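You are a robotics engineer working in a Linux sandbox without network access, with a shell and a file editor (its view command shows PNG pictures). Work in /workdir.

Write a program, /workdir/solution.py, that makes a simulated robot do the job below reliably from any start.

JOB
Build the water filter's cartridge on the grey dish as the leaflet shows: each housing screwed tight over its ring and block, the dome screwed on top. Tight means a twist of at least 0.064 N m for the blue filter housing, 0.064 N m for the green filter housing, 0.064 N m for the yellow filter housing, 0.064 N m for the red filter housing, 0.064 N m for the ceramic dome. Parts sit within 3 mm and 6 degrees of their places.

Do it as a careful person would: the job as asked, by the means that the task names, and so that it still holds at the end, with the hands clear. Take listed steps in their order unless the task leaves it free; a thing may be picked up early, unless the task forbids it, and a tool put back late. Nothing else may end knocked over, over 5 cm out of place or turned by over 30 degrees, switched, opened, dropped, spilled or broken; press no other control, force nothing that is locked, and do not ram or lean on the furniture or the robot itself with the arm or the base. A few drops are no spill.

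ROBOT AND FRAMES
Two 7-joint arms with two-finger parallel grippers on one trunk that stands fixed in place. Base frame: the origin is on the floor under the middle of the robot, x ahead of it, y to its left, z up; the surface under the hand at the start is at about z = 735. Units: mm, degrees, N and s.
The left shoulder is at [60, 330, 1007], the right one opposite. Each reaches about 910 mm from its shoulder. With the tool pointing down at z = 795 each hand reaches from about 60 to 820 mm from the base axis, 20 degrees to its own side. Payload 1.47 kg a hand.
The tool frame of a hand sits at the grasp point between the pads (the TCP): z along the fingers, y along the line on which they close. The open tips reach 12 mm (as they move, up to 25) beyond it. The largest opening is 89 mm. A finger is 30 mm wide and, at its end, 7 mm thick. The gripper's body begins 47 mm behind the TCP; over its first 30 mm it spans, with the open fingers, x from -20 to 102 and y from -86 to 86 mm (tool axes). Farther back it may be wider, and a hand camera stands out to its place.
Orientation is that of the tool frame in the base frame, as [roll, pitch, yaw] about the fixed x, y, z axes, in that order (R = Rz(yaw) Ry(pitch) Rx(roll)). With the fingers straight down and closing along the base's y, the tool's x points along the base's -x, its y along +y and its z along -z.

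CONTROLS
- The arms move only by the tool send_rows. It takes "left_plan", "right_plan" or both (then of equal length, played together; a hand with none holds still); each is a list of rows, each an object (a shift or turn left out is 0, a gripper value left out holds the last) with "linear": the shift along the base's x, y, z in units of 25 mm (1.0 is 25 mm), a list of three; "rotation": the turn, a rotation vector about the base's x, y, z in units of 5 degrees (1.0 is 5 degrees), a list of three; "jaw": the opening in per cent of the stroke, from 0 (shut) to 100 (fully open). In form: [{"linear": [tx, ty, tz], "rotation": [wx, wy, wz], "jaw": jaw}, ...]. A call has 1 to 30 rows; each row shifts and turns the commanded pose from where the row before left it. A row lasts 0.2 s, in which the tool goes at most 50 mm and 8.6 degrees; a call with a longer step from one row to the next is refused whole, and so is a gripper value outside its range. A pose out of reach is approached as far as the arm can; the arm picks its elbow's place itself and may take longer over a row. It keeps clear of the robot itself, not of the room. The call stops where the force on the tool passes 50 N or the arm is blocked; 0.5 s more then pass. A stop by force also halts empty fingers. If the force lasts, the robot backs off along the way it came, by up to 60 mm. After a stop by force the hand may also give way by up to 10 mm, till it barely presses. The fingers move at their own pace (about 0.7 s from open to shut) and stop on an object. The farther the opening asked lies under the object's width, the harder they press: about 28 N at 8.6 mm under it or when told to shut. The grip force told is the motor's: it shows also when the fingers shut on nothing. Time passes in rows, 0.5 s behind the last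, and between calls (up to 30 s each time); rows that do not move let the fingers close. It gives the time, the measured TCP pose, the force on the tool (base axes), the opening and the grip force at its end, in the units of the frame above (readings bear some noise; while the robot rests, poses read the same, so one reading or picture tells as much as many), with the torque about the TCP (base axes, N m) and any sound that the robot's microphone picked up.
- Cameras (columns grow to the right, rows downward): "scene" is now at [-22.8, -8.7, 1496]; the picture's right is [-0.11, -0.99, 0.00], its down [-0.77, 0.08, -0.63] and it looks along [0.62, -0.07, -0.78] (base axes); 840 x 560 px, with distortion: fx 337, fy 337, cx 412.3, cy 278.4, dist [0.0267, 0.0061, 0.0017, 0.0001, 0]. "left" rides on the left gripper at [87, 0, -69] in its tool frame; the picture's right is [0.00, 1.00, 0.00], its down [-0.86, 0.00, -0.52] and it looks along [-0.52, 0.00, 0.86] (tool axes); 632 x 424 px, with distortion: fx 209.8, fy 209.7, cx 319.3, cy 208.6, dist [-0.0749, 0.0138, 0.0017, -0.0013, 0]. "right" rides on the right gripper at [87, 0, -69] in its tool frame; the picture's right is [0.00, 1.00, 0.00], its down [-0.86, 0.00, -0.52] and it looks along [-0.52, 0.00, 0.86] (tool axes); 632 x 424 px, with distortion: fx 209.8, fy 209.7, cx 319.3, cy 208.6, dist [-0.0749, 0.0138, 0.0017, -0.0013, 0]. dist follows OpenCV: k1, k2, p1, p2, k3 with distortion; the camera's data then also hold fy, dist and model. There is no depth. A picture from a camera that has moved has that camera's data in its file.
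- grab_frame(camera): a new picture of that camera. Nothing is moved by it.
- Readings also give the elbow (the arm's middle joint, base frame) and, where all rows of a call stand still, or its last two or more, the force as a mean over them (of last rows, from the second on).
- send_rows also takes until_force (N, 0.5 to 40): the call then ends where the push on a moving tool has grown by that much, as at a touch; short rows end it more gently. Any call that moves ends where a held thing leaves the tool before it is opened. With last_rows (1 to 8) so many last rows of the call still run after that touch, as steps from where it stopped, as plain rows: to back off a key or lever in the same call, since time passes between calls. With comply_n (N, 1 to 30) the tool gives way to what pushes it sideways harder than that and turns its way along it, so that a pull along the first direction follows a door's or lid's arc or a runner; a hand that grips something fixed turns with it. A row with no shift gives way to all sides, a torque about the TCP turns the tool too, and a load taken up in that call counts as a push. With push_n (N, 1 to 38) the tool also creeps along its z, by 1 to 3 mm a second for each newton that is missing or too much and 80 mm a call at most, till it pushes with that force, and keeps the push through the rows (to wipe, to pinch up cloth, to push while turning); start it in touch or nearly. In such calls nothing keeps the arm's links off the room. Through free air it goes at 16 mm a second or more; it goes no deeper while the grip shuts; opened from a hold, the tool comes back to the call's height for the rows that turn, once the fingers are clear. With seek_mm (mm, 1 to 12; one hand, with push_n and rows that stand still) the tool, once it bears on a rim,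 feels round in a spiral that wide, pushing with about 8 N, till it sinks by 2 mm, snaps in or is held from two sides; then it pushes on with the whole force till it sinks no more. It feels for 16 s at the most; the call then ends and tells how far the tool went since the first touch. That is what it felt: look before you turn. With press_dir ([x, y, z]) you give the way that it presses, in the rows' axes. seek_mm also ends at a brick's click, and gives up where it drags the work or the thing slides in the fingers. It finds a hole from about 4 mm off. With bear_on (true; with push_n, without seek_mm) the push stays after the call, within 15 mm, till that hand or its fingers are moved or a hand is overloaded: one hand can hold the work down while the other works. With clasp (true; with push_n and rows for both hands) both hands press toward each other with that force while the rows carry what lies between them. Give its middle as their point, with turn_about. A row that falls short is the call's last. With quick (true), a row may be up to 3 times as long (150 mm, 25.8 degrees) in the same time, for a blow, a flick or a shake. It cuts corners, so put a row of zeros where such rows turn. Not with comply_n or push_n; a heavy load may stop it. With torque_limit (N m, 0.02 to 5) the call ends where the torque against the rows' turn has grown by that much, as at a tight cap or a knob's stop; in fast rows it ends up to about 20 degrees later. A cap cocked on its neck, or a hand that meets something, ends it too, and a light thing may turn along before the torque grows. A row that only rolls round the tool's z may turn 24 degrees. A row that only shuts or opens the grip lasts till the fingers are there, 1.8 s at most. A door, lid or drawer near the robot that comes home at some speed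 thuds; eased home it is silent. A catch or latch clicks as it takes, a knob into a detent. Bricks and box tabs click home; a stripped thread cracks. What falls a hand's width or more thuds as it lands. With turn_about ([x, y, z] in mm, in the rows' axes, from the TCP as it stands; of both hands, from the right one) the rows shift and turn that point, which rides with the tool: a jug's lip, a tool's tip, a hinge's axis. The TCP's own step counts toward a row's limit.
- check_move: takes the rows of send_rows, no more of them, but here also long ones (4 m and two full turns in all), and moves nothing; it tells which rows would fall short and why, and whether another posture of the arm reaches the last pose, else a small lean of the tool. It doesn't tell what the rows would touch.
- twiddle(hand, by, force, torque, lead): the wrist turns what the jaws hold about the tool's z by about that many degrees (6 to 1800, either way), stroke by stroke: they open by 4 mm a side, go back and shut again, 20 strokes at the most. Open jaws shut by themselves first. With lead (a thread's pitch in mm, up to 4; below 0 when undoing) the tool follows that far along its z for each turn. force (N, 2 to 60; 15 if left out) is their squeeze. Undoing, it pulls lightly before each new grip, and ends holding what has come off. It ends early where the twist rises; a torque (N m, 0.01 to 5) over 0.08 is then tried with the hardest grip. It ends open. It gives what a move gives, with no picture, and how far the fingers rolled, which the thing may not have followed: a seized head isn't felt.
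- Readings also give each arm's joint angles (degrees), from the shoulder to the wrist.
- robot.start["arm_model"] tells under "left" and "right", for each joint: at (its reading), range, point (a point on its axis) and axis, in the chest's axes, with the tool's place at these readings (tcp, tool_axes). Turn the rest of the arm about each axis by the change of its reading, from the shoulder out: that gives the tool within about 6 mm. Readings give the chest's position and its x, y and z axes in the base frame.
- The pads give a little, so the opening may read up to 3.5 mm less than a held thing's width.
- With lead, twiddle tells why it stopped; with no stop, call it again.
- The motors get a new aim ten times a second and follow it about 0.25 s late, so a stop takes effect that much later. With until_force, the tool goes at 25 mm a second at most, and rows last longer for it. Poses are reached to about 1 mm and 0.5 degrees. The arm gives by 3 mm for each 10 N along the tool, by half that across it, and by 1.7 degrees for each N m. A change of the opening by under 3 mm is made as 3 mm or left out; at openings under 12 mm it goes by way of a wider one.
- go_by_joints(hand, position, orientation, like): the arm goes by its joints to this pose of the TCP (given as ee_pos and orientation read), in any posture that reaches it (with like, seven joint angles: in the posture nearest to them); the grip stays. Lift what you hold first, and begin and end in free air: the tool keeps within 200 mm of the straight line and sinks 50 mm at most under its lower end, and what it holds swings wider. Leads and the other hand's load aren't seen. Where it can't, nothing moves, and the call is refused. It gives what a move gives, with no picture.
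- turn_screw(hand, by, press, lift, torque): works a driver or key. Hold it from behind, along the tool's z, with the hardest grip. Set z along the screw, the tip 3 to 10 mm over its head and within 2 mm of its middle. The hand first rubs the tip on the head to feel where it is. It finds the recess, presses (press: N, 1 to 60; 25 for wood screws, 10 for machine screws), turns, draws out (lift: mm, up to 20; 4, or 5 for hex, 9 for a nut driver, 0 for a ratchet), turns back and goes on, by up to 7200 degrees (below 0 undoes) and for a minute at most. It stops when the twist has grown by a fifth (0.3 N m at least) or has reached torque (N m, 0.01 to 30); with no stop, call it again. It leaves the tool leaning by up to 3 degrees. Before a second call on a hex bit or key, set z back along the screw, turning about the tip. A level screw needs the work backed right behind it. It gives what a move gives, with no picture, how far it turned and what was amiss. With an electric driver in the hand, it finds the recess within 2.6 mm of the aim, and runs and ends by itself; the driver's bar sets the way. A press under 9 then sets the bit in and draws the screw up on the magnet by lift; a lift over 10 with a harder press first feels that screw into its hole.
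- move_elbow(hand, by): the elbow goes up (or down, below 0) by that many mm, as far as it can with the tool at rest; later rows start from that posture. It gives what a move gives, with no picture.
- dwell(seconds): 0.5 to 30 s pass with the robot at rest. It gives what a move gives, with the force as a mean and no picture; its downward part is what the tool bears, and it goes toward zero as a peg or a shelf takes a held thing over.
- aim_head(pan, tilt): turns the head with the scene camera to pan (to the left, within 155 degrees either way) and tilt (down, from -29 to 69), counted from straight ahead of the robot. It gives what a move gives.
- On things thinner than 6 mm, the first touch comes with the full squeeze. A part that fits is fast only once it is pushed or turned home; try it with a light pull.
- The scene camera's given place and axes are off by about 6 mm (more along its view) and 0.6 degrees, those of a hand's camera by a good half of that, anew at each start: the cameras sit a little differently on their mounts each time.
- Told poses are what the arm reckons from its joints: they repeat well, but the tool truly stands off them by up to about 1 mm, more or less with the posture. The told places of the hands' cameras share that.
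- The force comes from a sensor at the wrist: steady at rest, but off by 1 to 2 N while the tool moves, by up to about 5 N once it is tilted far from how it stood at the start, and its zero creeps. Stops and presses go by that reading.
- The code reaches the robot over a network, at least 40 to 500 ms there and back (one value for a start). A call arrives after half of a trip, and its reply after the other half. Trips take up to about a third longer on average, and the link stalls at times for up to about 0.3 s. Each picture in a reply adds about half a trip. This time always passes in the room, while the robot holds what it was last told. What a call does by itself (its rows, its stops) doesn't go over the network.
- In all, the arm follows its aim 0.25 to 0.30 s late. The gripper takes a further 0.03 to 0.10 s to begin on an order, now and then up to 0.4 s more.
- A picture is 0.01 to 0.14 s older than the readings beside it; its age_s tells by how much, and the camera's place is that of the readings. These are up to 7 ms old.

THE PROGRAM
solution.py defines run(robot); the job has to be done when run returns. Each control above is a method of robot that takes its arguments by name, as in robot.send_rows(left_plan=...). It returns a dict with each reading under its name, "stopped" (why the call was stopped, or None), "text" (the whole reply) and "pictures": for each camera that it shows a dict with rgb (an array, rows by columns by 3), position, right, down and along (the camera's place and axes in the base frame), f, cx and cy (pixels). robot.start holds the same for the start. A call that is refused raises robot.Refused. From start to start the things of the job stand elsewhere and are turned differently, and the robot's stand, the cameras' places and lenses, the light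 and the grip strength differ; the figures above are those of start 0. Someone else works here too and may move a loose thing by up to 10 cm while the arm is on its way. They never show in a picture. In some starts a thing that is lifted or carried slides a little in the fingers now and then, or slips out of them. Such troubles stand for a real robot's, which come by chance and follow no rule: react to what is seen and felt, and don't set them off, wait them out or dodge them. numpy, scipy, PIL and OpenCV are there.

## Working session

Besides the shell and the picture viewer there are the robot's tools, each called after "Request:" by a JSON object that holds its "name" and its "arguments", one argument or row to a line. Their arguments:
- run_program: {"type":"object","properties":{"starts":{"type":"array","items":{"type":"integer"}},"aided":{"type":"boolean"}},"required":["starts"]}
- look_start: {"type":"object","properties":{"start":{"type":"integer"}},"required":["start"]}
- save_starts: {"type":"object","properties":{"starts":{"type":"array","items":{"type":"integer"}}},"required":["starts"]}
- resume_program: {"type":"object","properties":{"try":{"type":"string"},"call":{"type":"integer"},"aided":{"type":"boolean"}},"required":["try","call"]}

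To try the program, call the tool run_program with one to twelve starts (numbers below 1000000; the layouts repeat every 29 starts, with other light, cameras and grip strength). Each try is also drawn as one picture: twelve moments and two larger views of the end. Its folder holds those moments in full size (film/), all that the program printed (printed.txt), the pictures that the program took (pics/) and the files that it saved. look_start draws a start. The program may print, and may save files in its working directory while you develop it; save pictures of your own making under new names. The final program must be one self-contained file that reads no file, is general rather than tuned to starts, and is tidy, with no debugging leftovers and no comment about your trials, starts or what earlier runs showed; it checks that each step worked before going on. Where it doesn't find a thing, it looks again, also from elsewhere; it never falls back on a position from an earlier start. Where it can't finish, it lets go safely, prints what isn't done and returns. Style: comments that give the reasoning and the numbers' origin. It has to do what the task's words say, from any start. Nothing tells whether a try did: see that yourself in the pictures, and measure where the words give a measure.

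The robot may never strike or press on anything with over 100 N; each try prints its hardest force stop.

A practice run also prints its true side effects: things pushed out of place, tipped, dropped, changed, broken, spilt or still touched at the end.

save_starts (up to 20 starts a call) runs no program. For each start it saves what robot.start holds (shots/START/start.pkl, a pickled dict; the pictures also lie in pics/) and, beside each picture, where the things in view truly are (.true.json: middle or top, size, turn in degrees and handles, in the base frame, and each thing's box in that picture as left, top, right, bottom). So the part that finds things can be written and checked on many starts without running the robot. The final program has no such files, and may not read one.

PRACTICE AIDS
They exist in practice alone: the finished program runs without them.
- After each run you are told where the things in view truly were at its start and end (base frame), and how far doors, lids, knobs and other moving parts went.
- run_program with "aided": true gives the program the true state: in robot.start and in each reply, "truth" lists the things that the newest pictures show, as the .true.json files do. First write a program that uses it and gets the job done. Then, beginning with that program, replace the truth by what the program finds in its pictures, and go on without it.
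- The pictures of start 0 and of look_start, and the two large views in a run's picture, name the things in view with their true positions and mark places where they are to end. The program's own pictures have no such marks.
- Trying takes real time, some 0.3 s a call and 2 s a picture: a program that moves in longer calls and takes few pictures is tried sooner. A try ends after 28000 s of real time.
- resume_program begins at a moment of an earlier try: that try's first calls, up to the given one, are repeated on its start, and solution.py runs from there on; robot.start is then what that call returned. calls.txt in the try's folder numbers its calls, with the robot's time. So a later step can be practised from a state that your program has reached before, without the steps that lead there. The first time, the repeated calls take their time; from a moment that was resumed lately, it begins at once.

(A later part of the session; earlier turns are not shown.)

View /workdir/pics/m1.png

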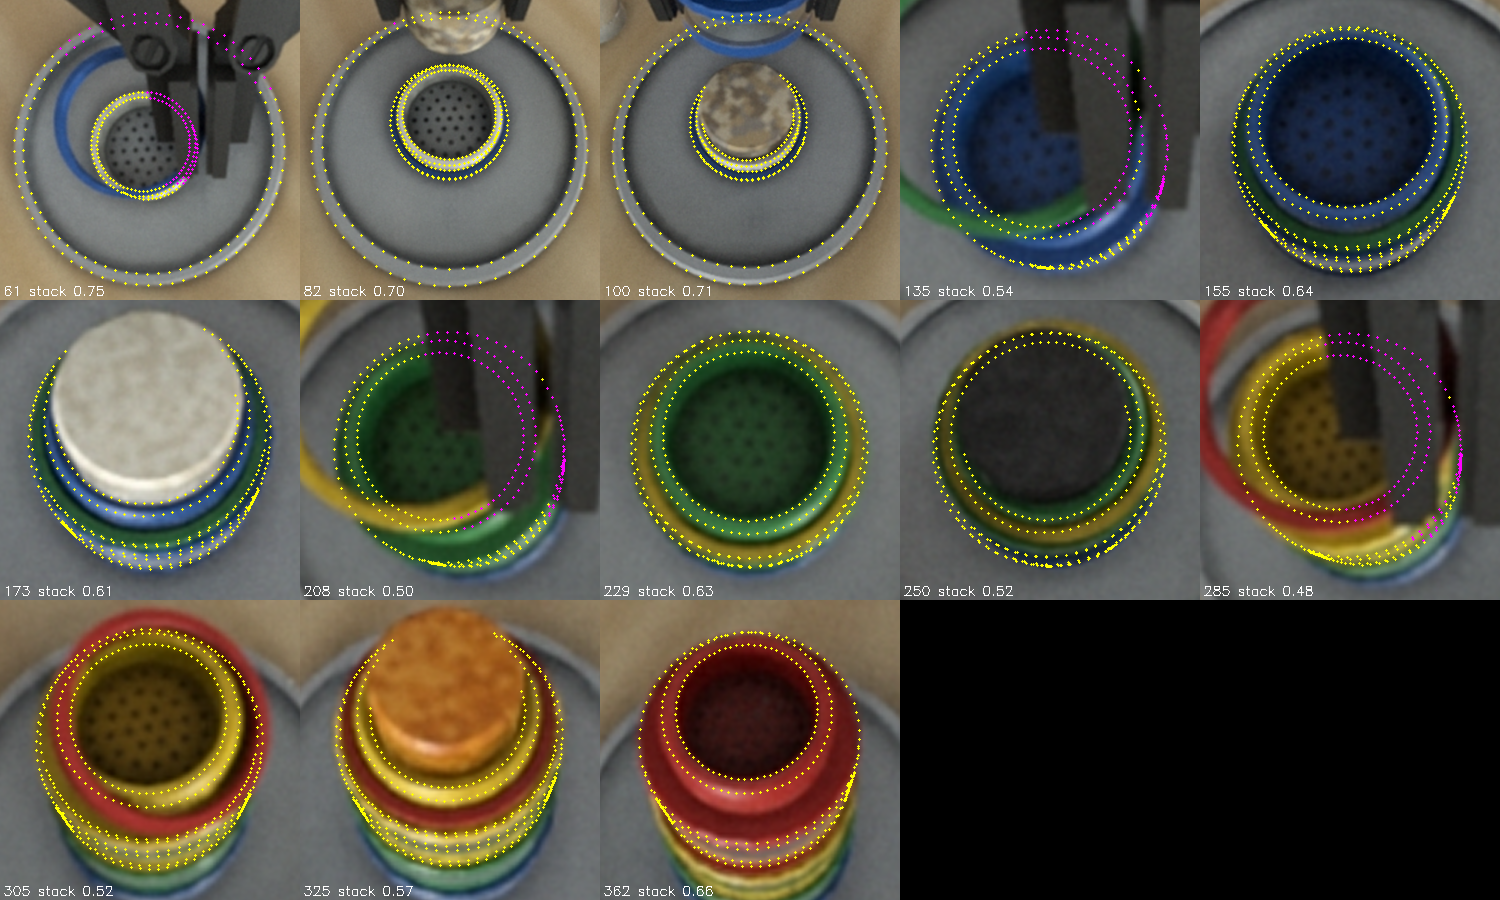

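```bash
cd /workdir && cat > dev/slides.py <<'E'
import glob,re,sys,numpy as np
for f in sorted(sum((glob.glob(f'/workdir/runs/{a}*/trace.txt') for a in sys.argv[1:]),[])):
    last={}
    for l in open(f):
        m=re.search(r' w ([\d.]+) ([-\d.]+) j3',l)
        if not m or l[0]==' ': continue
        if 'left the tool' in l: print(f[14:28],'OUT',l[:58],l[l.find('|'):].strip()[:70]); last={}; continue
        if float(m[2])<8 or 'stopped' in l: last={}; continue
        for n,c,t,h in re.findall(r'\| (.*?) \[(.*?)\] tilt ([\d.]+) inhand \[(.*?)\]',l):
            v=np.r_[np.array(h.split(),float),float(t)]
            if np.linalg.norm(v[:3])>50: continue
            if n in last and (np.abs(v-last[n])>[1.9,1.9,1.9,2.5]).any(): print(f[14:28],l[:16],n,last[n],v,m[1])
            last[n]=v
E
python3 dev/slides.py 016 017 018 019
```

```text
019_start1/tra OUT 138 go_b 0 r 276.5 [518.7, 96.1, 844.2] [-180.0, -32.8, 40 | green sealing  [539.0, 74.0, 792.0] tilt 18 inhand [-27.4 30.0 44.4]
019_start4/tra 445 go_b 0 r 795 ceramic dome [0.2 0.2 4.3 0. ] [-0.9  0.7  5.2  3. ] 41.9
019_start5/tra 209 send 2 r 352 yellow sealing [-12.9  23.7  21.9   0. ] [-13.8  24.   21.6   5. ] 3.6
019_start5/tra 247 send 14 l 41 yellow filter  [-3.  -0.2  9.   0. ] [-4.   0.1 11.4  0. ] 50.1
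```

```bash
cd /workdir; ls; ls runs | tail -20; wc -l src/*.py; cat src/a_parts.py
```

```text
dev
pics
runs
shots
solution.py
src
start0
tab.py
015_start101
015_start112
015_start13
015_start14
015_start17
015_start19
015_start23
015_start4
015_start8
016_start0
017_start0
017_start4
018_start0
018_start4
019_start0
019_start1
019_start2
019_start3
019_start4
019_start5
  139 src/a_parts.py
  191 src/b_view.py
  112 src/c_fit.py
  174 src/d_arm.py
  421 src/e_job.py
   47 src/z_dev.py
 1084 total
"""Build the water filter's cartridge on the grey dish.

Every part is a body of revolution of known size, so one model (its circles and its walls) serves
to find it on the table, to measure it in the fingers and to keep the hand clear of it. A part is
looked at from close by before it is gripped; over the stack, part and neck are measured in one and
the same picture, so that what is left of the camera's error cancels. Heights are then felt, and
tightness is read from the wrist's torque. Units: mm, degrees, N, N m.
"""
import copy
from dataclasses import dataclass, field, replace

import cv2
import numpy as np
from scipy.spatial.transform import Rotation

TABLE = 735.0                                     # height of the work surface, from the brief
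WORK_AREA = np.array([[230., -690.], [960., 690.]])   # the table top between its side tables
UP = np.array([0., 0., 1.])

# Heights measured on the parts in calibrated close-up pictures.
RING_HEIGHT, RING_WALL = 5.0, 3.5
BLOCK_HEIGHT = 25.0
NECK_HEIGHT = 12.0       # every neck stands this far over the floor that bears ring and block
DISH_FLOOR = 16.0
HOUSING_FLOOR = 26.0
RAIL_HEIGHT = 14.0       # the drainer's rails, on which the rings lie
THREAD_PITCH = 3.0       # a housing rests one turn, that is one pitch, over its seat

# The leaflet is an A3 sheet on a prop, leaning back by 27 degrees.
LEAFLET_HALF, LEAFLET_HEIGHT, LEAFLET_DEPTH, LEAFLET_SLOPE = 210.0, 265.0, 193.0, 0.505


class Trouble(Exception):
    """A step did not work; the message says what was seen or felt."""


def unit(vector):
    return vector / np.maximum(np.linalg.norm(vector, axis=-1, keepdims=True), 1e-9)


def turn(vector):
    """Matrix of a rotation vector given in degrees."""
    return cv2.Rodrigues(np.radians(np.asarray(vector, float)))[0]


def spokes(angles):
    """Level unit vectors at these angles (radians)."""
    return np.stack([np.cos(angles), np.sin(angles), 0 * angles], -1)


def around(count):
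    return spokes(np.arange(count) * 2 * np.pi / count)


# ------------------------------------------------------------------------------------ the parts

@dataclass(eq=False)
class Part:
    """A body of revolution. Profiles are (radius, height over the foot)."""
    name: str
    kind: str
    colour: tuple      # log red/green, log blue/green and log green, less those of the table's wood
    hull: list         # circles whose envelope is its outline
    paint: list        # circles that show its colour from above
    circles: list      # creases and colour borders
    walls: list        # smooth stretches of the profile, seen as edges where they turn away
    tubes: list        # its matter, as (inner radius, outer radius, bottom, top)
    speckle: float = 0.0
    foot: np.ndarray = None
    axis: np.ndarray = field(default_factory=UP.copy)

    @property
    def radius(self):
        return max(r for r, _ in self.hull)

    @property
    def height(self):
        return max(z for _, z in self.hull)


def make_dish():
    top = DISH_FLOOR + NECK_HEIGHT
    return Part('filter dish', 'dish', (-.15, .23, -.03),
                hull=[(71.5, 0), (71.5, 19), (26.5, top)], paint=[(42, 16), (55, 16)],
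                circles=[(25.8, 27.9), (23.1, 27.6), (26.4, 16.1), (71.7, 18.9), (65.6, 20.6),
                         (71.7, 4.1)],
                walls=[],
                tubes=[(0, 71.7, 0, DISH_FLOOR), (65.6, 70, 0, 20.8), (23.1, 25.8, 0, 27.8)])


def make_ring(name, radius, colour):
    inner = radius - RING_WALL
    return Part(name, 'ring', colour,
                hull=[(radius, 0), (radius, RING_HEIGHT)], paint=[(radius - RING_WALL / 2, 3)],
                circles=[(r, z) for r in (radius, inner) for z in (0.6, RING_HEIGHT - 0.6)],
                walls=[], tubes=[(inner, radius, 0.6, RING_HEIGHT - 0.5)])


def make_block(name, radius, colour, speckle=0.0):
    top = BLOCK_HEIGHT
    return Part(name, 'block', colour,
                hull=[(radius, 0), (radius, top)], paint=[(.25 * radius, top), (.55 * radius, top)],
                circles=[(radius - .4, .5), (radius - .6, top - .5)],
                walls=[[(radius, 2), (radius, top - 2)]],
                tubes=[(0, radius - .6, 0, top - .5)], speckle=speckle)


def make_housing(name, radius, colour):
    top, neck, bore = HOUSING_FLOOR + NECK_HEIGHT, radius - 6, radius - 9
    return Part(name, 'housing', colour,
                hull=[(radius, 0), (radius, HOUSING_FLOOR), (neck, top)],
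                paint=[(radius - 3, HOUSING_FLOOR), (neck - 1.5, top), (bore - 5, top)],
                circles=[(neck - .7, 37.9), (bore - .3, 37.7), (radius - .4, 25.8),
                         (radius - .1, 21.5), (radius - .1, 6.3), (radius - .1, 0)],
                walls=[[(radius - .1, 1), (radius - .1, 25)]],
                tubes=[(0, radius - .3, 0, 25.8), (bore - .3, neck - .7, 0, 37.8)])


def make_dome():
    cap = [(20 * np.cos(a), 24 + 18 * np.sin(a)) for a in np.radians(np.arange(0, 91, 10))]
    return Part('ceramic dome', 'dome', (-.07, .10, .26),
                hull=[(21, 0), (21, 12.5)] + cap[1::2], paint=[(4, 32), (10, 30)],
                circles=[(21, 0), (21, 12.5)],
                walls=[[(21, 1), (21, 12)], [(20, 14)] + cap],
                tubes=[(0, 21, 0, 12.5), (0, 19.5, 0, 27)], speckle=.003)


def leaflet_steps():
    """The parts in the leaflet's order: ring, block and housing for each stage, then the dome."""
    stages = [('blue', 30.0, (-.40, .63, -.70), 'mineral stone', (-.03, .05, -.01), .024),
              ('green', 27.5, (-.56, -.22, -.48), 'coral sand', (-.09, .15, .30), .008),
              ('yellow', 25.0, (.07, -.72, -.25), 'carbon', (-.115, .22, -1.0), 0.0),
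              ('red', 22.5, (.74, .11, -1.1), 'resin', (.30, -.49, -.13), 0.0)]
    steps = []
    for hue, radius, colour, medium, tint, speckle in stages:
        steps += [make_ring(f'{hue} sealing ring', radius + .5, colour),
                  make_block(f'{medium} block', radius - 7.5, tint, speckle),
                  make_housing(f'{hue} filter housing', radius, colour)]
    return steps + [make_dome()]
```

```bash
cd /workdir; cat src/b_view.py
```

```text
# ------------------------------------------------------------------------------------- pictures

def finger_tip(width):
    """How far the tips reach beyond the TCP: they ride on 55 mm links, 12 mm out when open."""
    return np.sqrt(55 ** 2 - (width / 2 - 9) ** 2) - 30.0


def corners(xs, ys, zs):
    return np.array([(x, y, z) for x in xs for y in ys for z in zs], float)


def sample(image, pixels):
    """Bilinear samples at pixels (n, m, 2); zero outside the image."""
    return cv2.remap(image, pixels.astype(np.float32), None, cv2.INTER_LINEAR)


class View:
    """A picture of a hand's camera, with the hand itself masked out."""

    def __init__(self, shot, mount, tcp, tool, width):
        self.shot, self.mount = shot, mount
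        self.rgb = cv2.GaussianBlur(shot['rgb'].astype(np.float32), (0, 0), 0.7)
        self.free = np.pad(np.ones_like(self.rgb[3:-3, 3:-3, 0]), 3)
        gap, tip = width / 2, finger_tip(width)
        for side in ([1, 1, 1], [1, -1, 1]):
            pad = corners((-15, 15), (gap + 1, gap + 11), (tip - 38, tip))
            links = np.vstack([corners((-18, 18), (gap, gap + 18), (tip - 40,)),
                               corners((-20, 20), (0, 70), (-55,))])
            for solid in (pad, links):
                self.hide(tcp + (solid * side) @ tool.T)
        self.hide(tcp + corners((-20, 40), (-45, 45), (-50, -80)) @ tool.T)

    def unmasked(self):
        """The same view with the fingers left in: they do not hide what they hold between them."""
        view = copy.copy(self)
        view.free = np.ones_like(self.free)
        return view

    def hide(self, points):
        outline = cv2.convexHull(np.clip(self.project(points), -3000, 3000).astype(np.int32))
        cv2.fillConvexPoly(self.free, outline, 0)
        cv2.polylines(self.free, [outline], True, 0, 6)

    def frame(self, mount=None):
        """Axes and place of the camera, set right by the mount's shift (mm) and turn (degrees)."""
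        mount = self.mount if mount is None else mount
        axes = np.array([self.shot[key] for key in ('right', 'down', 'along')])
        return turn(mount[3:]) @ axes, self.shot['position'] + mount[:3] @ axes

    def project(self, points, mount=None):
        axes, origin = self.frame(mount)
        local = (points - origin) @ axes.T
        depth = np.maximum(local[..., 2], 1.0)
        x, y = local[..., 0] / depth, local[..., 1] / depth
        k1, k2, p1, p2, k3 = self.shot.get('dist', np.zeros(5))
        r2 = np.minimum(x * x + y * y, 5.0)       # the lens model holds only inside the picture
        gain = 1 + r2 * (k1 + r2 * (k2 + r2 * k3)) + 2 * np.clip(p1 * y + p2 * x, -.1, .1)
        focal = np.array([self.shot['f'], self.shot.get('fy', self.shot['f'])])
        return (focal * np.stack([x * gain + p2 * r2, y * gain + p1 * r2], -1)
                + [self.shot['cx'], self.shot['cy']])


def edge_field(image, floor, surround):
    """Cosine and sine of twice the edge's normal angle, scaled by the slopes within surround (px)
    and fading where these are under floor."""
    across, down = (cv2.Sobel(image, -1, *order, scale=1 / 8) for order in ((1, 0), (0, 1)))
    xx, yy, xy = (cv2.GaussianBlur((a * b).sum(2), (0, 0), 0.6)
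                  for a, b in ((across, across), (down, down), (across, down)))
    energy = cv2.GaussianBlur(xx + yy, (0, 0), surround) + floor ** 2
    return np.dstack([xx - yy, 2 * xy]) / energy[..., None]


def doubled(normals):
    return np.stack([normals[..., 0] ** 2 - normals[..., 1] ** 2,
                     2 * normals[..., 0] * normals[..., 1]], -1)


def grid(area, step):
    return np.stack(np.meshgrid(*(np.arange(*span, step) for span in area.T)), -1).astype(np.float32)


class TableMap:
    """A view laid flat on the table, in colours counted from those of the wood around."""
    STEP = 1.5         # about the size of a pixel in the survey pictures

    def __init__(self, view, area):
        self.corner = area[0] - 100
        self.camera = (view.frame()[1] - TABLE * UP).astype(np.float32)
        places = grid(area + [[-100], [100]], self.STEP)
        pixels = view.project(np.dstack([places, np.full(places.shape[:2], TABLE)]))
        self.free = (sample(view.free, pixels) > .99).astype(np.float32)
        log = np.log(sample(view.rgb, pixels) + 6)
        colour = np.dstack([log[..., 0] - log[..., 1], log[..., 2] - log[..., 1], log[..., 1]])
        on_table = (self.free > 0) & ((places > WORK_AREA[0]) & (places < WORK_AREA[1])).all(2)
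        if on_table.any():
            colour -= np.median(colour[on_table], 0)
        # Shadows and sheen vary slowly: take them out with a wide mean over wood-like cells.
        wood = (on_table & (np.abs(colour) < (.07, .10, .6)).all(2)).astype(np.float32)
        wide = cv2.blur(cv2.blur(np.dstack([colour * wood[..., None], wood]), (61, 61)), (61, 61))
        self.colour = colour - wide[..., :3] / (wide[..., 3:] + .01)
        self.edges = edge_field(self.colour * np.float32([2, 2, 1]), .03, .4) * self.free[..., None]
        light = self.colour[..., 2]
        ripple = cv2.GaussianBlur(light, (0, 0), 0.8) - cv2.GaussianBlur(light, (0, 0), 1.8)
        self.ripple = cv2.GaussianBlur(np.abs(ripple - cv2.GaussianBlur(ripple, (0, 0), 2)), (0, 0), 1.5)

    def cells(self, places, height):
        """Where points that stand this high over the table show in the map."""
        spread = self.camera[2] / (self.camera[2] - height)
        return (self.camera[:2] + (places - self.camera[:2]) * spread - self.corner) / self.STEP

    def likeness(self, part):
        """From 0 to 1 for each cell: how well it matches the part's colour and speckle."""
        wanted = np.float32(part.colour)
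        strength = np.hypot(*wanted[:2])
        hue = wanted[:2] / strength
        off = (cv2.blur(self.colour, (5, 5)) if part.speckle else self.colour) - wanted
        # Blur and glare wash a colour out far more than they change its hue.
        misfit = ((off[..., :2] @ hue / (.02 + .3 * strength)) ** 2
                  + (off[..., :2] @ [hue[1], -hue[0]] / (.025 + .15 * strength)) ** 2
                  + (off[..., 2] / (.12 + .5 * strength)) ** 2)
        if part.speckle:
            misfit += (np.log(self.ripple / part.speckle + 1e-3) / .7) ** 2
        return np.exp(-misfit / 2).astype(np.float32) * self.free

    def evidence(self, part, places, lift):
        """Score (outline times colour) of the part standing at each place, and the weight it has."""
        ways = around(28)[:, :2].astype(np.float32)
        outline = seen = paint = painted = 0
        middles = [self.cells(places, z + lift) for _, z in part.hull]
        sizes = [r / self.STEP * self.camera[2] / (self.camera[2] - z - lift) for r, z in part.hull]
        likeness = self.likeness(part)
        for way in ways:
            outermost = np.argmax([m @ way + r for m, r in zip(middles, sizes)], 0)
            rim = np.choose(outermost[..., None], [m + r * way for m, r in zip(middles, sizes)])
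            outline = outline + sample(self.edges, rim) @ doubled(way)
            seen = seen + sample(self.free, rim)
            for r, z in part.paint:
                spot = self.cells(places + r * way, z + lift)
                paint, painted = paint + sample(likeness, spot), painted + sample(self.free, spot)
        score = np.maximum(outline, 0) / (seen + 1) * np.sqrt(paint / (painted + 1))
        if part.kind == 'ring':      # a housing has the same colour, but is not hollow
            score *= 1 - sample(cv2.blur(likeness, (15, 15)), middles[0])
        steepness = 1 / (1 + ((places - self.camera[:2]) ** 2).sum(2) / self.camera[2] ** 2)
        return score, np.clip(2 * seen / len(ways) - 1, 0, 1) * steepness ** 3


def find_parts(views, parts, area, step):
    """The parts that the views show upright within the area, as {part: (score, foot)}."""
    maps = [TableMap(view, area) for view in views]
    places = grid(area, step)
    peaks = []
    for part in parts:
        for lift in (0, RAIL_HEIGHT) if part.kind == 'ring' else (0,):
            total, weights = 0, .03
            for table in maps:
                score, weight = table.evidence(part, places, lift)
                # Views may disagree by a few mm, so each also counts in the cells next to it.
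                total = total + weight * (.2 * score + .8 * cv2.dilate(score, np.ones((3, 3))))
                weights = weights + weight
            total = total / weights
            for _ in range(3):
                best = np.unravel_index(total.argmax(), total.shape)
                peaks.append((float(total[best]), part, np.r_[places[best], TABLE + lift]))
                total[np.linalg.norm(places - places[best], axis=2) < 2 * part.radius] = 0
    found = {}
    for score, part, foot in sorted(peaks, key=lambda peak: -peak[0]):
        taken = any(np.linalg.norm((foot - other_foot)[:2]) < .7 * (part.radius + other.radius)
                    for other, (_, other_foot) in found.items())
        if score > .12 and part not in found and not taken:
            found[part] = (score, foot)
    return found


def find_leaflet(views):
    """Middle of the leaflet's foot line: where its outline has paper inside and wood outside."""
    places = grid(np.array([[560., -480.], [920., 480.]]), 4)
    spots = []
    for inset in (-18, -10, -4, 4, 10, 18):
        rise = max(inset, 0)
        spots += [(inset + rise * (LEAFLET_SLOPE - 1), y, rise, inset) for y in range(-190, 191, 20)]
        spots += [(z * LEAFLET_SLOPE, side * (LEAFLET_HALF - inset), z, inset)
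                  for z in range(5, 70, 10) for side in (1, -1)]
    total = 0
    for table in (TableMap(view, WORK_AREA) for view in views):
        # Neutral paper lies about 0.15 from the wood, towards less red and more blue.
        paper = (np.clip(table.colour[..., :2] @ np.float32([-.5, .86]) / .12, 0, 1) - .5) * table.free
        for x, y, z, inset in spots:
            total = total + np.sign(inset) * sample(paper, table.cells(places + [x, y], z))
    return np.r_[places[np.unravel_index(total.argmax(), total.shape)], TABLE]
```

```bash
cd /workdir; cat src/c_fit.py; cat src/d_arm.py
```

```text
# ------------------------------------------------------------------- measuring by a part's edges

def visible_edges(part, eye):
    """Points and tangents of the edges seen from eye, all in the part's own frame."""
    points, tangents = [], []
    for r, z in part.circles:
        ways = around(72)
        points.append(r * ways + z * UP)
        tangents.append(np.cross(UP, ways))
    for wall in map(np.array, part.walls):
        run = np.r_[0, np.linalg.norm(np.diff(wall, axis=0), axis=1).cumsum()]
        r, z = (np.interp(np.arange(0, run[-1], 1.0), run, values) for values in wall.T)
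        slope = np.gradient(r) / np.gradient(z)
        cosine = (r + slope * (eye[2] - z)) / (np.hypot(*eye[:2]) + 1e-6)   # the ray grazes the wall
        r, z, slope, cosine = (values[np.abs(cosine) < 1, None] for values in (r, z, slope, cosine))
        for side in (1, -1):
            ways = spokes(np.arctan2(eye[1], eye[0]) + side * np.arccos(cosine[:, 0]))
            points.append(r * ways + z * UP)
            tangents.append(unit(np.cross(ways - slope * UP, eye - points[-1])))
    points, tangents = np.vstack(points), np.vstack(tangents)
    # A ring is too plain to show its creases: only those with nothing of it behind them count.
    depths = np.arange(-5 if part.kind == 'ring' else 1, 90, 1.0)
    rays = points[:, None] + unit(eye - points)[:, None] * depths[:, None]
    r, z = np.hypot(rays[..., 0], rays[..., 1]), rays[..., 2]
    shown = np.ones(len(points), bool)
    for inner, outer, bottom, top in part.tubes:
        shown &= ~((r > inner + .2) & (r < outer - .2) & (z > bottom) & (z < top - .2)).any(1)
    return points[shown], tangents[shown]


def best_overlay(view, overlays, normals, search):
    """Of these sets of pixels, each shifted by up to search px, the one that lies best on edges."""
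    edges = edge_field(view.rgb, 3.0, 2.0)
    edges = (edges - .7 * cv2.GaussianBlur(edges, (0, 0), 2.5)) * view.free[..., None]   # not shading
    shifts = grid(np.array([[-search] * 2, [search + 1] * 2]), 1).reshape(-1, 1, 2)
    tried = []
    for pixels in overlays:
        moved = pixels.astype(np.float32) + shifts
        scores = sample(edges, moved).reshape(len(shifts), -1) @ doubled(normals).ravel()
        tried.append((scores.max(), moved[scores.argmax()].copy()))
    return max(tried, key=lambda entry: entry[0])[1]


class Fit:
    """A part's pose fitted to the edges in one or more views.

    The state is the foot's place, a turn about the part's own x and y, and the camera's mount.
    `leeway` gives the prior spread of each; a spread of zero keeps that value fixed."""

    def __init__(self, views, part, foot, leeway, frame=np.eye(3), search=6):
        self.part, self.start_frame = part, frame
        self.state = prior = np.r_[foot, 0, 0, views[0].mount]
        leeway = np.r_[leeway, np.zeros(11 - len(leeway))]
        steps = np.diag(leeway)[leeway > 0]
        for stage, reach in enumerate((4, 3, 3, 2, 2, 2)):
            matches = [self.match(view, reach, 0 if stage else search) for view in views]
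            strength = np.concatenate([match[-1] for match in matches])
            for again in range(3):
                errors = self.errors(matches, self.state)
                slopes = np.array([self.errors(matches, self.state + step / 100) - errors
                                   for step in steps]) * 100
                # Neighbouring points share their errors, so ten of them count as one of 0.5 px.
                weights = .4 * strength / (1 + (errors / (reach / 4 if stage or again else 30)) ** 2)
                drift = (self.state - prior)[leeway > 0] / leeway[leeway > 0]
                self.state = self.state - np.linalg.solve(
                    slopes * weights @ slopes.T + np.eye(len(steps)),
                    slopes * weights @ errors + drift) @ steps
        self.foot, self.mount = self.state[:3], self.state[5:]
        self.axis = self.frame(self.state)[:, 2]
        self.support = (strength * np.exp(-errors ** 2)).sum() / ((strength > 0).sum() + 20)

    def frame(self, state):
        return self.start_frame @ turn([*state[3:5], 0])

    def pixels(self, view, points, state):
        return view.project(state[:3] + points @ self.frame(state).T, state[5:])

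    def errors(self, matches, state):
        return np.concatenate([((self.pixels(view, points, state) - edges) * normals).sum(1)
                               for view, points, edges, normals, _ in matches])

    def match(self, view, reach, search):
        """For each model point, the best edge within reach (px) along its normal."""
        eye = (view.frame(self.state[5:])[1] - self.state[:3]) @ self.frame(self.state)
        points, tangents = visible_edges(self.part, eye)
        pixels = self.pixels(view, points, self.state)
        along = unit(self.pixels(view, points + .1 * tangents, self.state) - pixels)
        normals = along[:, ::-1] * [1, -1]
        if search:       # first move the whole model, so that no point takes its neighbour's edge
            nearer = np.arange(-int(.7 * search), int(.7 * search) + 1) / 100
            overlays = [self.pixels(view, points + share * (eye - points.mean(0)), self.state)
                        for share in nearer]
            pixels = best_overlay(view, overlays, normals, search)
        offsets = np.arange(-reach - .75, reach + .76, .25)
        lines = pixels[:, None] + normals[:, None] * offsets[:, None]
        profile = np.mean([sample(view.rgb, lines + k * along[:, None]) for k in range(-2, 3)], 0)
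        slope, offsets = np.linalg.norm(profile[:, 4:] - profile[:, :-4], axis=2), offsets[3:-3]
        before, here, after = slope[:, :-2], slope[:, 1:-1], slope[:, 2:]
        merit = ((here >= before) & (here > after)) * here * np.exp(-(offsets / reach) ** 2)
        best = np.arange(len(points)), merit.argmax(1)
        bend = np.minimum(before[best] - 2 * here[best] + after[best], -1e-6)
        offset = offsets[best[1]] + np.clip((before[best] - after[best]) / bend, -1, 1) / 8
        strength = (merit[best] ** 2 + .01) / (merit[best] ** 2 + 4)     # 2 grey levels are grain
        strength *= sample(view.free, pixels[None])[0] > .99
        return view, points, pixels + normals * offset[:, None], normals, strength


def near(place, reach):
    """The square of the table within reach of a place."""
    return place[:2] + np.array([[-reach], [reach]], float)


# ------------------------------------------------------------------------------------- the arms

def wrapped(angle):
    return (angle + 180) % 360 - 180


def rotation_vector(matrix):
    return Rotation.from_matrix(matrix).as_rotvec(degrees=True)


def tool_axes(heading, lean):
    """Fingers down with the camera standing out towards heading; lean points them that way too."""
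    way, lean = spokes(np.radians(heading)), np.radians(lean)
    x, z = way * np.cos(lean) + UP * np.sin(lean), way * np.sin(lean) - UP * np.cos(lean)
    return np.column_stack([x, np.cross(z, x), z])


def heading_of(tool):
    return np.degrees(np.arctan2(tool[0, 1], -tool[1, 1]))


def angle_between(first, second):
    return np.degrees(np.arccos(np.clip(first @ second, -1, 1)))


class Arm:
    """One arm with its camera. Rows are relative, so it keeps track of the pose that was asked."""
    # Link lengths read from the arm model; the wrist joint lies behind the TCP and off its axis.
    UPPER_ARM, FOREARM, WRIST_BEHIND, WRIST_ASIDE = 298.0, 351.0, 247.0, 76.0
    TWIST_LIMIT = 150.0       # the last joint ends at 175 degrees

    def __init__(self, robot, side):
        self.robot, self.side = robot, side
        self.sign = 1 if side == 'left' else -1
        self.shoulder = np.add(robot.start['arm_model'][side]['point'][0], robot.start['chest position'])
        self.mount = np.zeros(6)
        self.read(robot.start)
        self.aim, self.aim_tool = self.tcp, self.tool

    def read(self, reply):
        self.tcp = np.array(reply[f'{self.side}_ee_pos'], float)
        self.tool = Rotation.from_euler('xyz', reply[f'{self.side}_orientation'], degrees=True).as_matrix()
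        self.width = reply[f'{self.side}_gripper_width']
        self.force = np.array(reply[f'{self.side}_ft_force'], float)
        self.torque = np.array(reply[f'{self.side}_torque'], float)
        self.elbow = np.array(reply[f'{self.side}_elbow'], float)

    def bearing(self, place):
        return np.degrees(np.arctan2(*(place - self.shoulder)[1::-1]))

    def twist(self, tcp, tool):
        """About the angle of the last joint, which is zero with the camera away from the shoulder."""
        return wrapped(heading_of(tool) - self.bearing(tcp))

    def wrist(self, tcp, tool):
        flange = tcp - self.WRIST_BEHIND * tool[:, 2]
        outward = (tcp - self.shoulder) * [1, 1, 0]
        return flange - self.WRIST_ASIDE * unit(outward - (outward @ tool[:, 2]) * tool[:, 2])

    def raised_elbow(self, tcp, tool):
        wrist = self.wrist(tcp, tool)
        inward, span = unit(self.shoulder - wrist), np.linalg.norm(self.shoulder - wrist)
        along = min((span ** 2 + self.FOREARM ** 2 - self.UPPER_ARM ** 2) / (2 * span), self.FOREARM)
        return (wrist + along * inward
                + np.sqrt(self.FOREARM ** 2 - along ** 2) * unit(UP - inward[2] * inward))

    def spare_reach(self, tcp, tool):
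        """How far the pose is from a stretched or a folded arm; below zero it is out of reach."""
        span = np.linalg.norm(self.wrist(tcp, tool) - self.shoulder)
        return min(self.UPPER_ARM + self.FOREARM - 8 - span, span - 170)

    def within_reach(self, tcp, tool):
        """The place, drawn towards the shoulder as far as is needed to reach it."""
        while self.spare_reach(tcp, tool) < 0 and np.linalg.norm((tcp - self.shoulder)[:2]) > 450:
            tcp = tcp + 3 * unit((self.shoulder - tcp) * [1, 1, 0])
        return tcp

    def body(self, tcp, tool, width):
        """Hand and forearm as balls: their middles and radii."""
        gap, tip = width / 2, finger_tip(width)
        skin = np.vstack([corners((-15, 0, 15), (-gap - 7, -gap, gap, gap + 7), (tip,)),
                          corners((-15, 0, 15), (-gap - 13, gap + 13), (tip - 8, tip - 24)),
                          corners((-18, 18), (-gap - 24, gap + 24), (tip - 42,)),
                          corners((-20, 20), (-86, -43, 0, 43, 86), (-47, -77)),
                          corners((60, 102), (-45, 0, 45), (-47, -77, -110))])
        links = np.vstack([tcp - np.outer((130, 170, 210, 250), tool[:, 2]),
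                           np.linspace(self.wrist(tcp, tool), self.raised_elbow(tcp, tool), 9)])
        return (np.vstack([tcp + skin @ tool.T, links]),
                np.r_[np.zeros(len(skin)), np.full(len(links), 62.0)])

    def path(self, start, goal, step=40.0):
        """Poses on the straight way, turning the way round that the last joint allows."""
        (first, first_tool), (last, last_tool) = start, goal
        swing = (self.twist(*goal) - self.twist(*start) + self.bearing(last) - self.bearing(first)) * UP
        tilt = rotation_vector(turn(-swing) @ last_tool @ first_tool.T)
        count = int(np.ceil(max(np.linalg.norm(last - first) / step,
                                np.linalg.norm(swing + tilt) / 8, 1e-6)))     # a row turns 8.6 at most
        return [(first + (last - first) * share, turn(swing * share) @ turn(tilt * share) @ first_tool)
                for share in np.arange(1, count + 1) / count]

    def send(self, rows, **options):
        reply = self.robot.send_rows(**{f'{self.side}_plan': rows}, **options)
        self.read(reply)
        return reply['stopped']

    def follow(self, poses, **options):
        """Go through the poses. Returns why the arm stopped on the way, or None."""
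        for begin in range(0, len(poses), 30):
            rows = []
            for tcp, tool in poses[begin:begin + 30]:
                rows.append({'linear': ((tcp - self.aim) / 25).tolist(),
                             'rotation': (rotation_vector(tool @ self.aim_tool.T) / 5).tolist()})
                self.aim, self.aim_tool = tcp, tool
            stopped = self.send(rows, **options)
            if stopped:
                self.aim, self.aim_tool = self.tcp, self.tool
                return stopped
        return None

    def go(self, *goals):
        """Go through free air by way of these poses."""
        for _ in range(3):
            starts = ((self.aim, self.aim_tool),) + goals
            stopped = self.follow([pose for leg in zip(starts, goals) for pose in self.path(*leg)])
            if stopped:
                raise Trouble(f'the {self.side} arm was stopped: {stopped}')
            if (np.linalg.norm(self.tcp - self.aim) < 2.5
                    and np.linalg.norm(rotation_vector(self.tool @ self.aim_tool.T)) < 1):
                return
            self.aim, self.aim_tool, goals = self.tcp, self.tool, goals[-1:]
        raise Trouble(f'the {self.side} arm did not reach its pose')

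    def trim(self, tcp):
        """Take out the mm or so by which the arm misses sideways; returns the offset that it needs."""
        for _ in range(3):
            miss = (tcp - self.tcp) * [1, 1, 0]
            if np.linalg.norm(miss) < .35:
                break
            self.go((self.aim + miss, self.aim_tool))
        return (self.aim - tcp) * [1, 1, 0]

    def rise(self, height):
        self.go((self.within_reach(self.aim + height * UP, self.aim_tool), self.aim_tool))

    def feel(self, tcp, force, step):
        """Go slowly towards tcp; true if the hand met something on the way."""
        start, tool = self.aim, self.aim_tool
        stopped = self.follow(self.path((start, tool), (tcp, tool), step), until_force=force)
        if stopped:       # after a touch the asked pose stays on the line
            way = unit(tcp - start)
            self.aim, self.aim_tool = start + way * (way @ (self.tcp - start)), tool
        return bool(stopped)

    def set_posture(self, tcp, tool):
        """Go by the joints to this pose with the elbow up, which rows do not keep."""
        like = [-self.sign * self.bearing(tcp), 25, 0, 95, 0, 60, self.sign * self.twist(tcp, tool)]
        self.read(self.robot.go_by_joints(
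            hand=self.side, position=tcp.tolist(), like=[float(angle) for angle in like],
            orientation=Rotation.from_matrix(tool).as_euler('xyz', degrees=True).tolist()))
        self.aim, self.aim_tool = tcp, tool

    def rest_pose(self):
        """Beside the work, out of the other arm's way."""
        return np.array([330., 520. * self.sign, 1000.]), tool_axes(35 * self.sign, 0)

    def jaw(self, width):
        self.send([{'jaw': float(np.clip(width / .89, 0, 100))}])

    def look(self):
        self.send([{}])      # a picture is older than its readings, so come fully to rest first
        shot = self.robot.grab_frame(camera=self.side)['pictures'][self.side]
        return View(shot, self.mount, self.tcp, self.tool, self.width)
```

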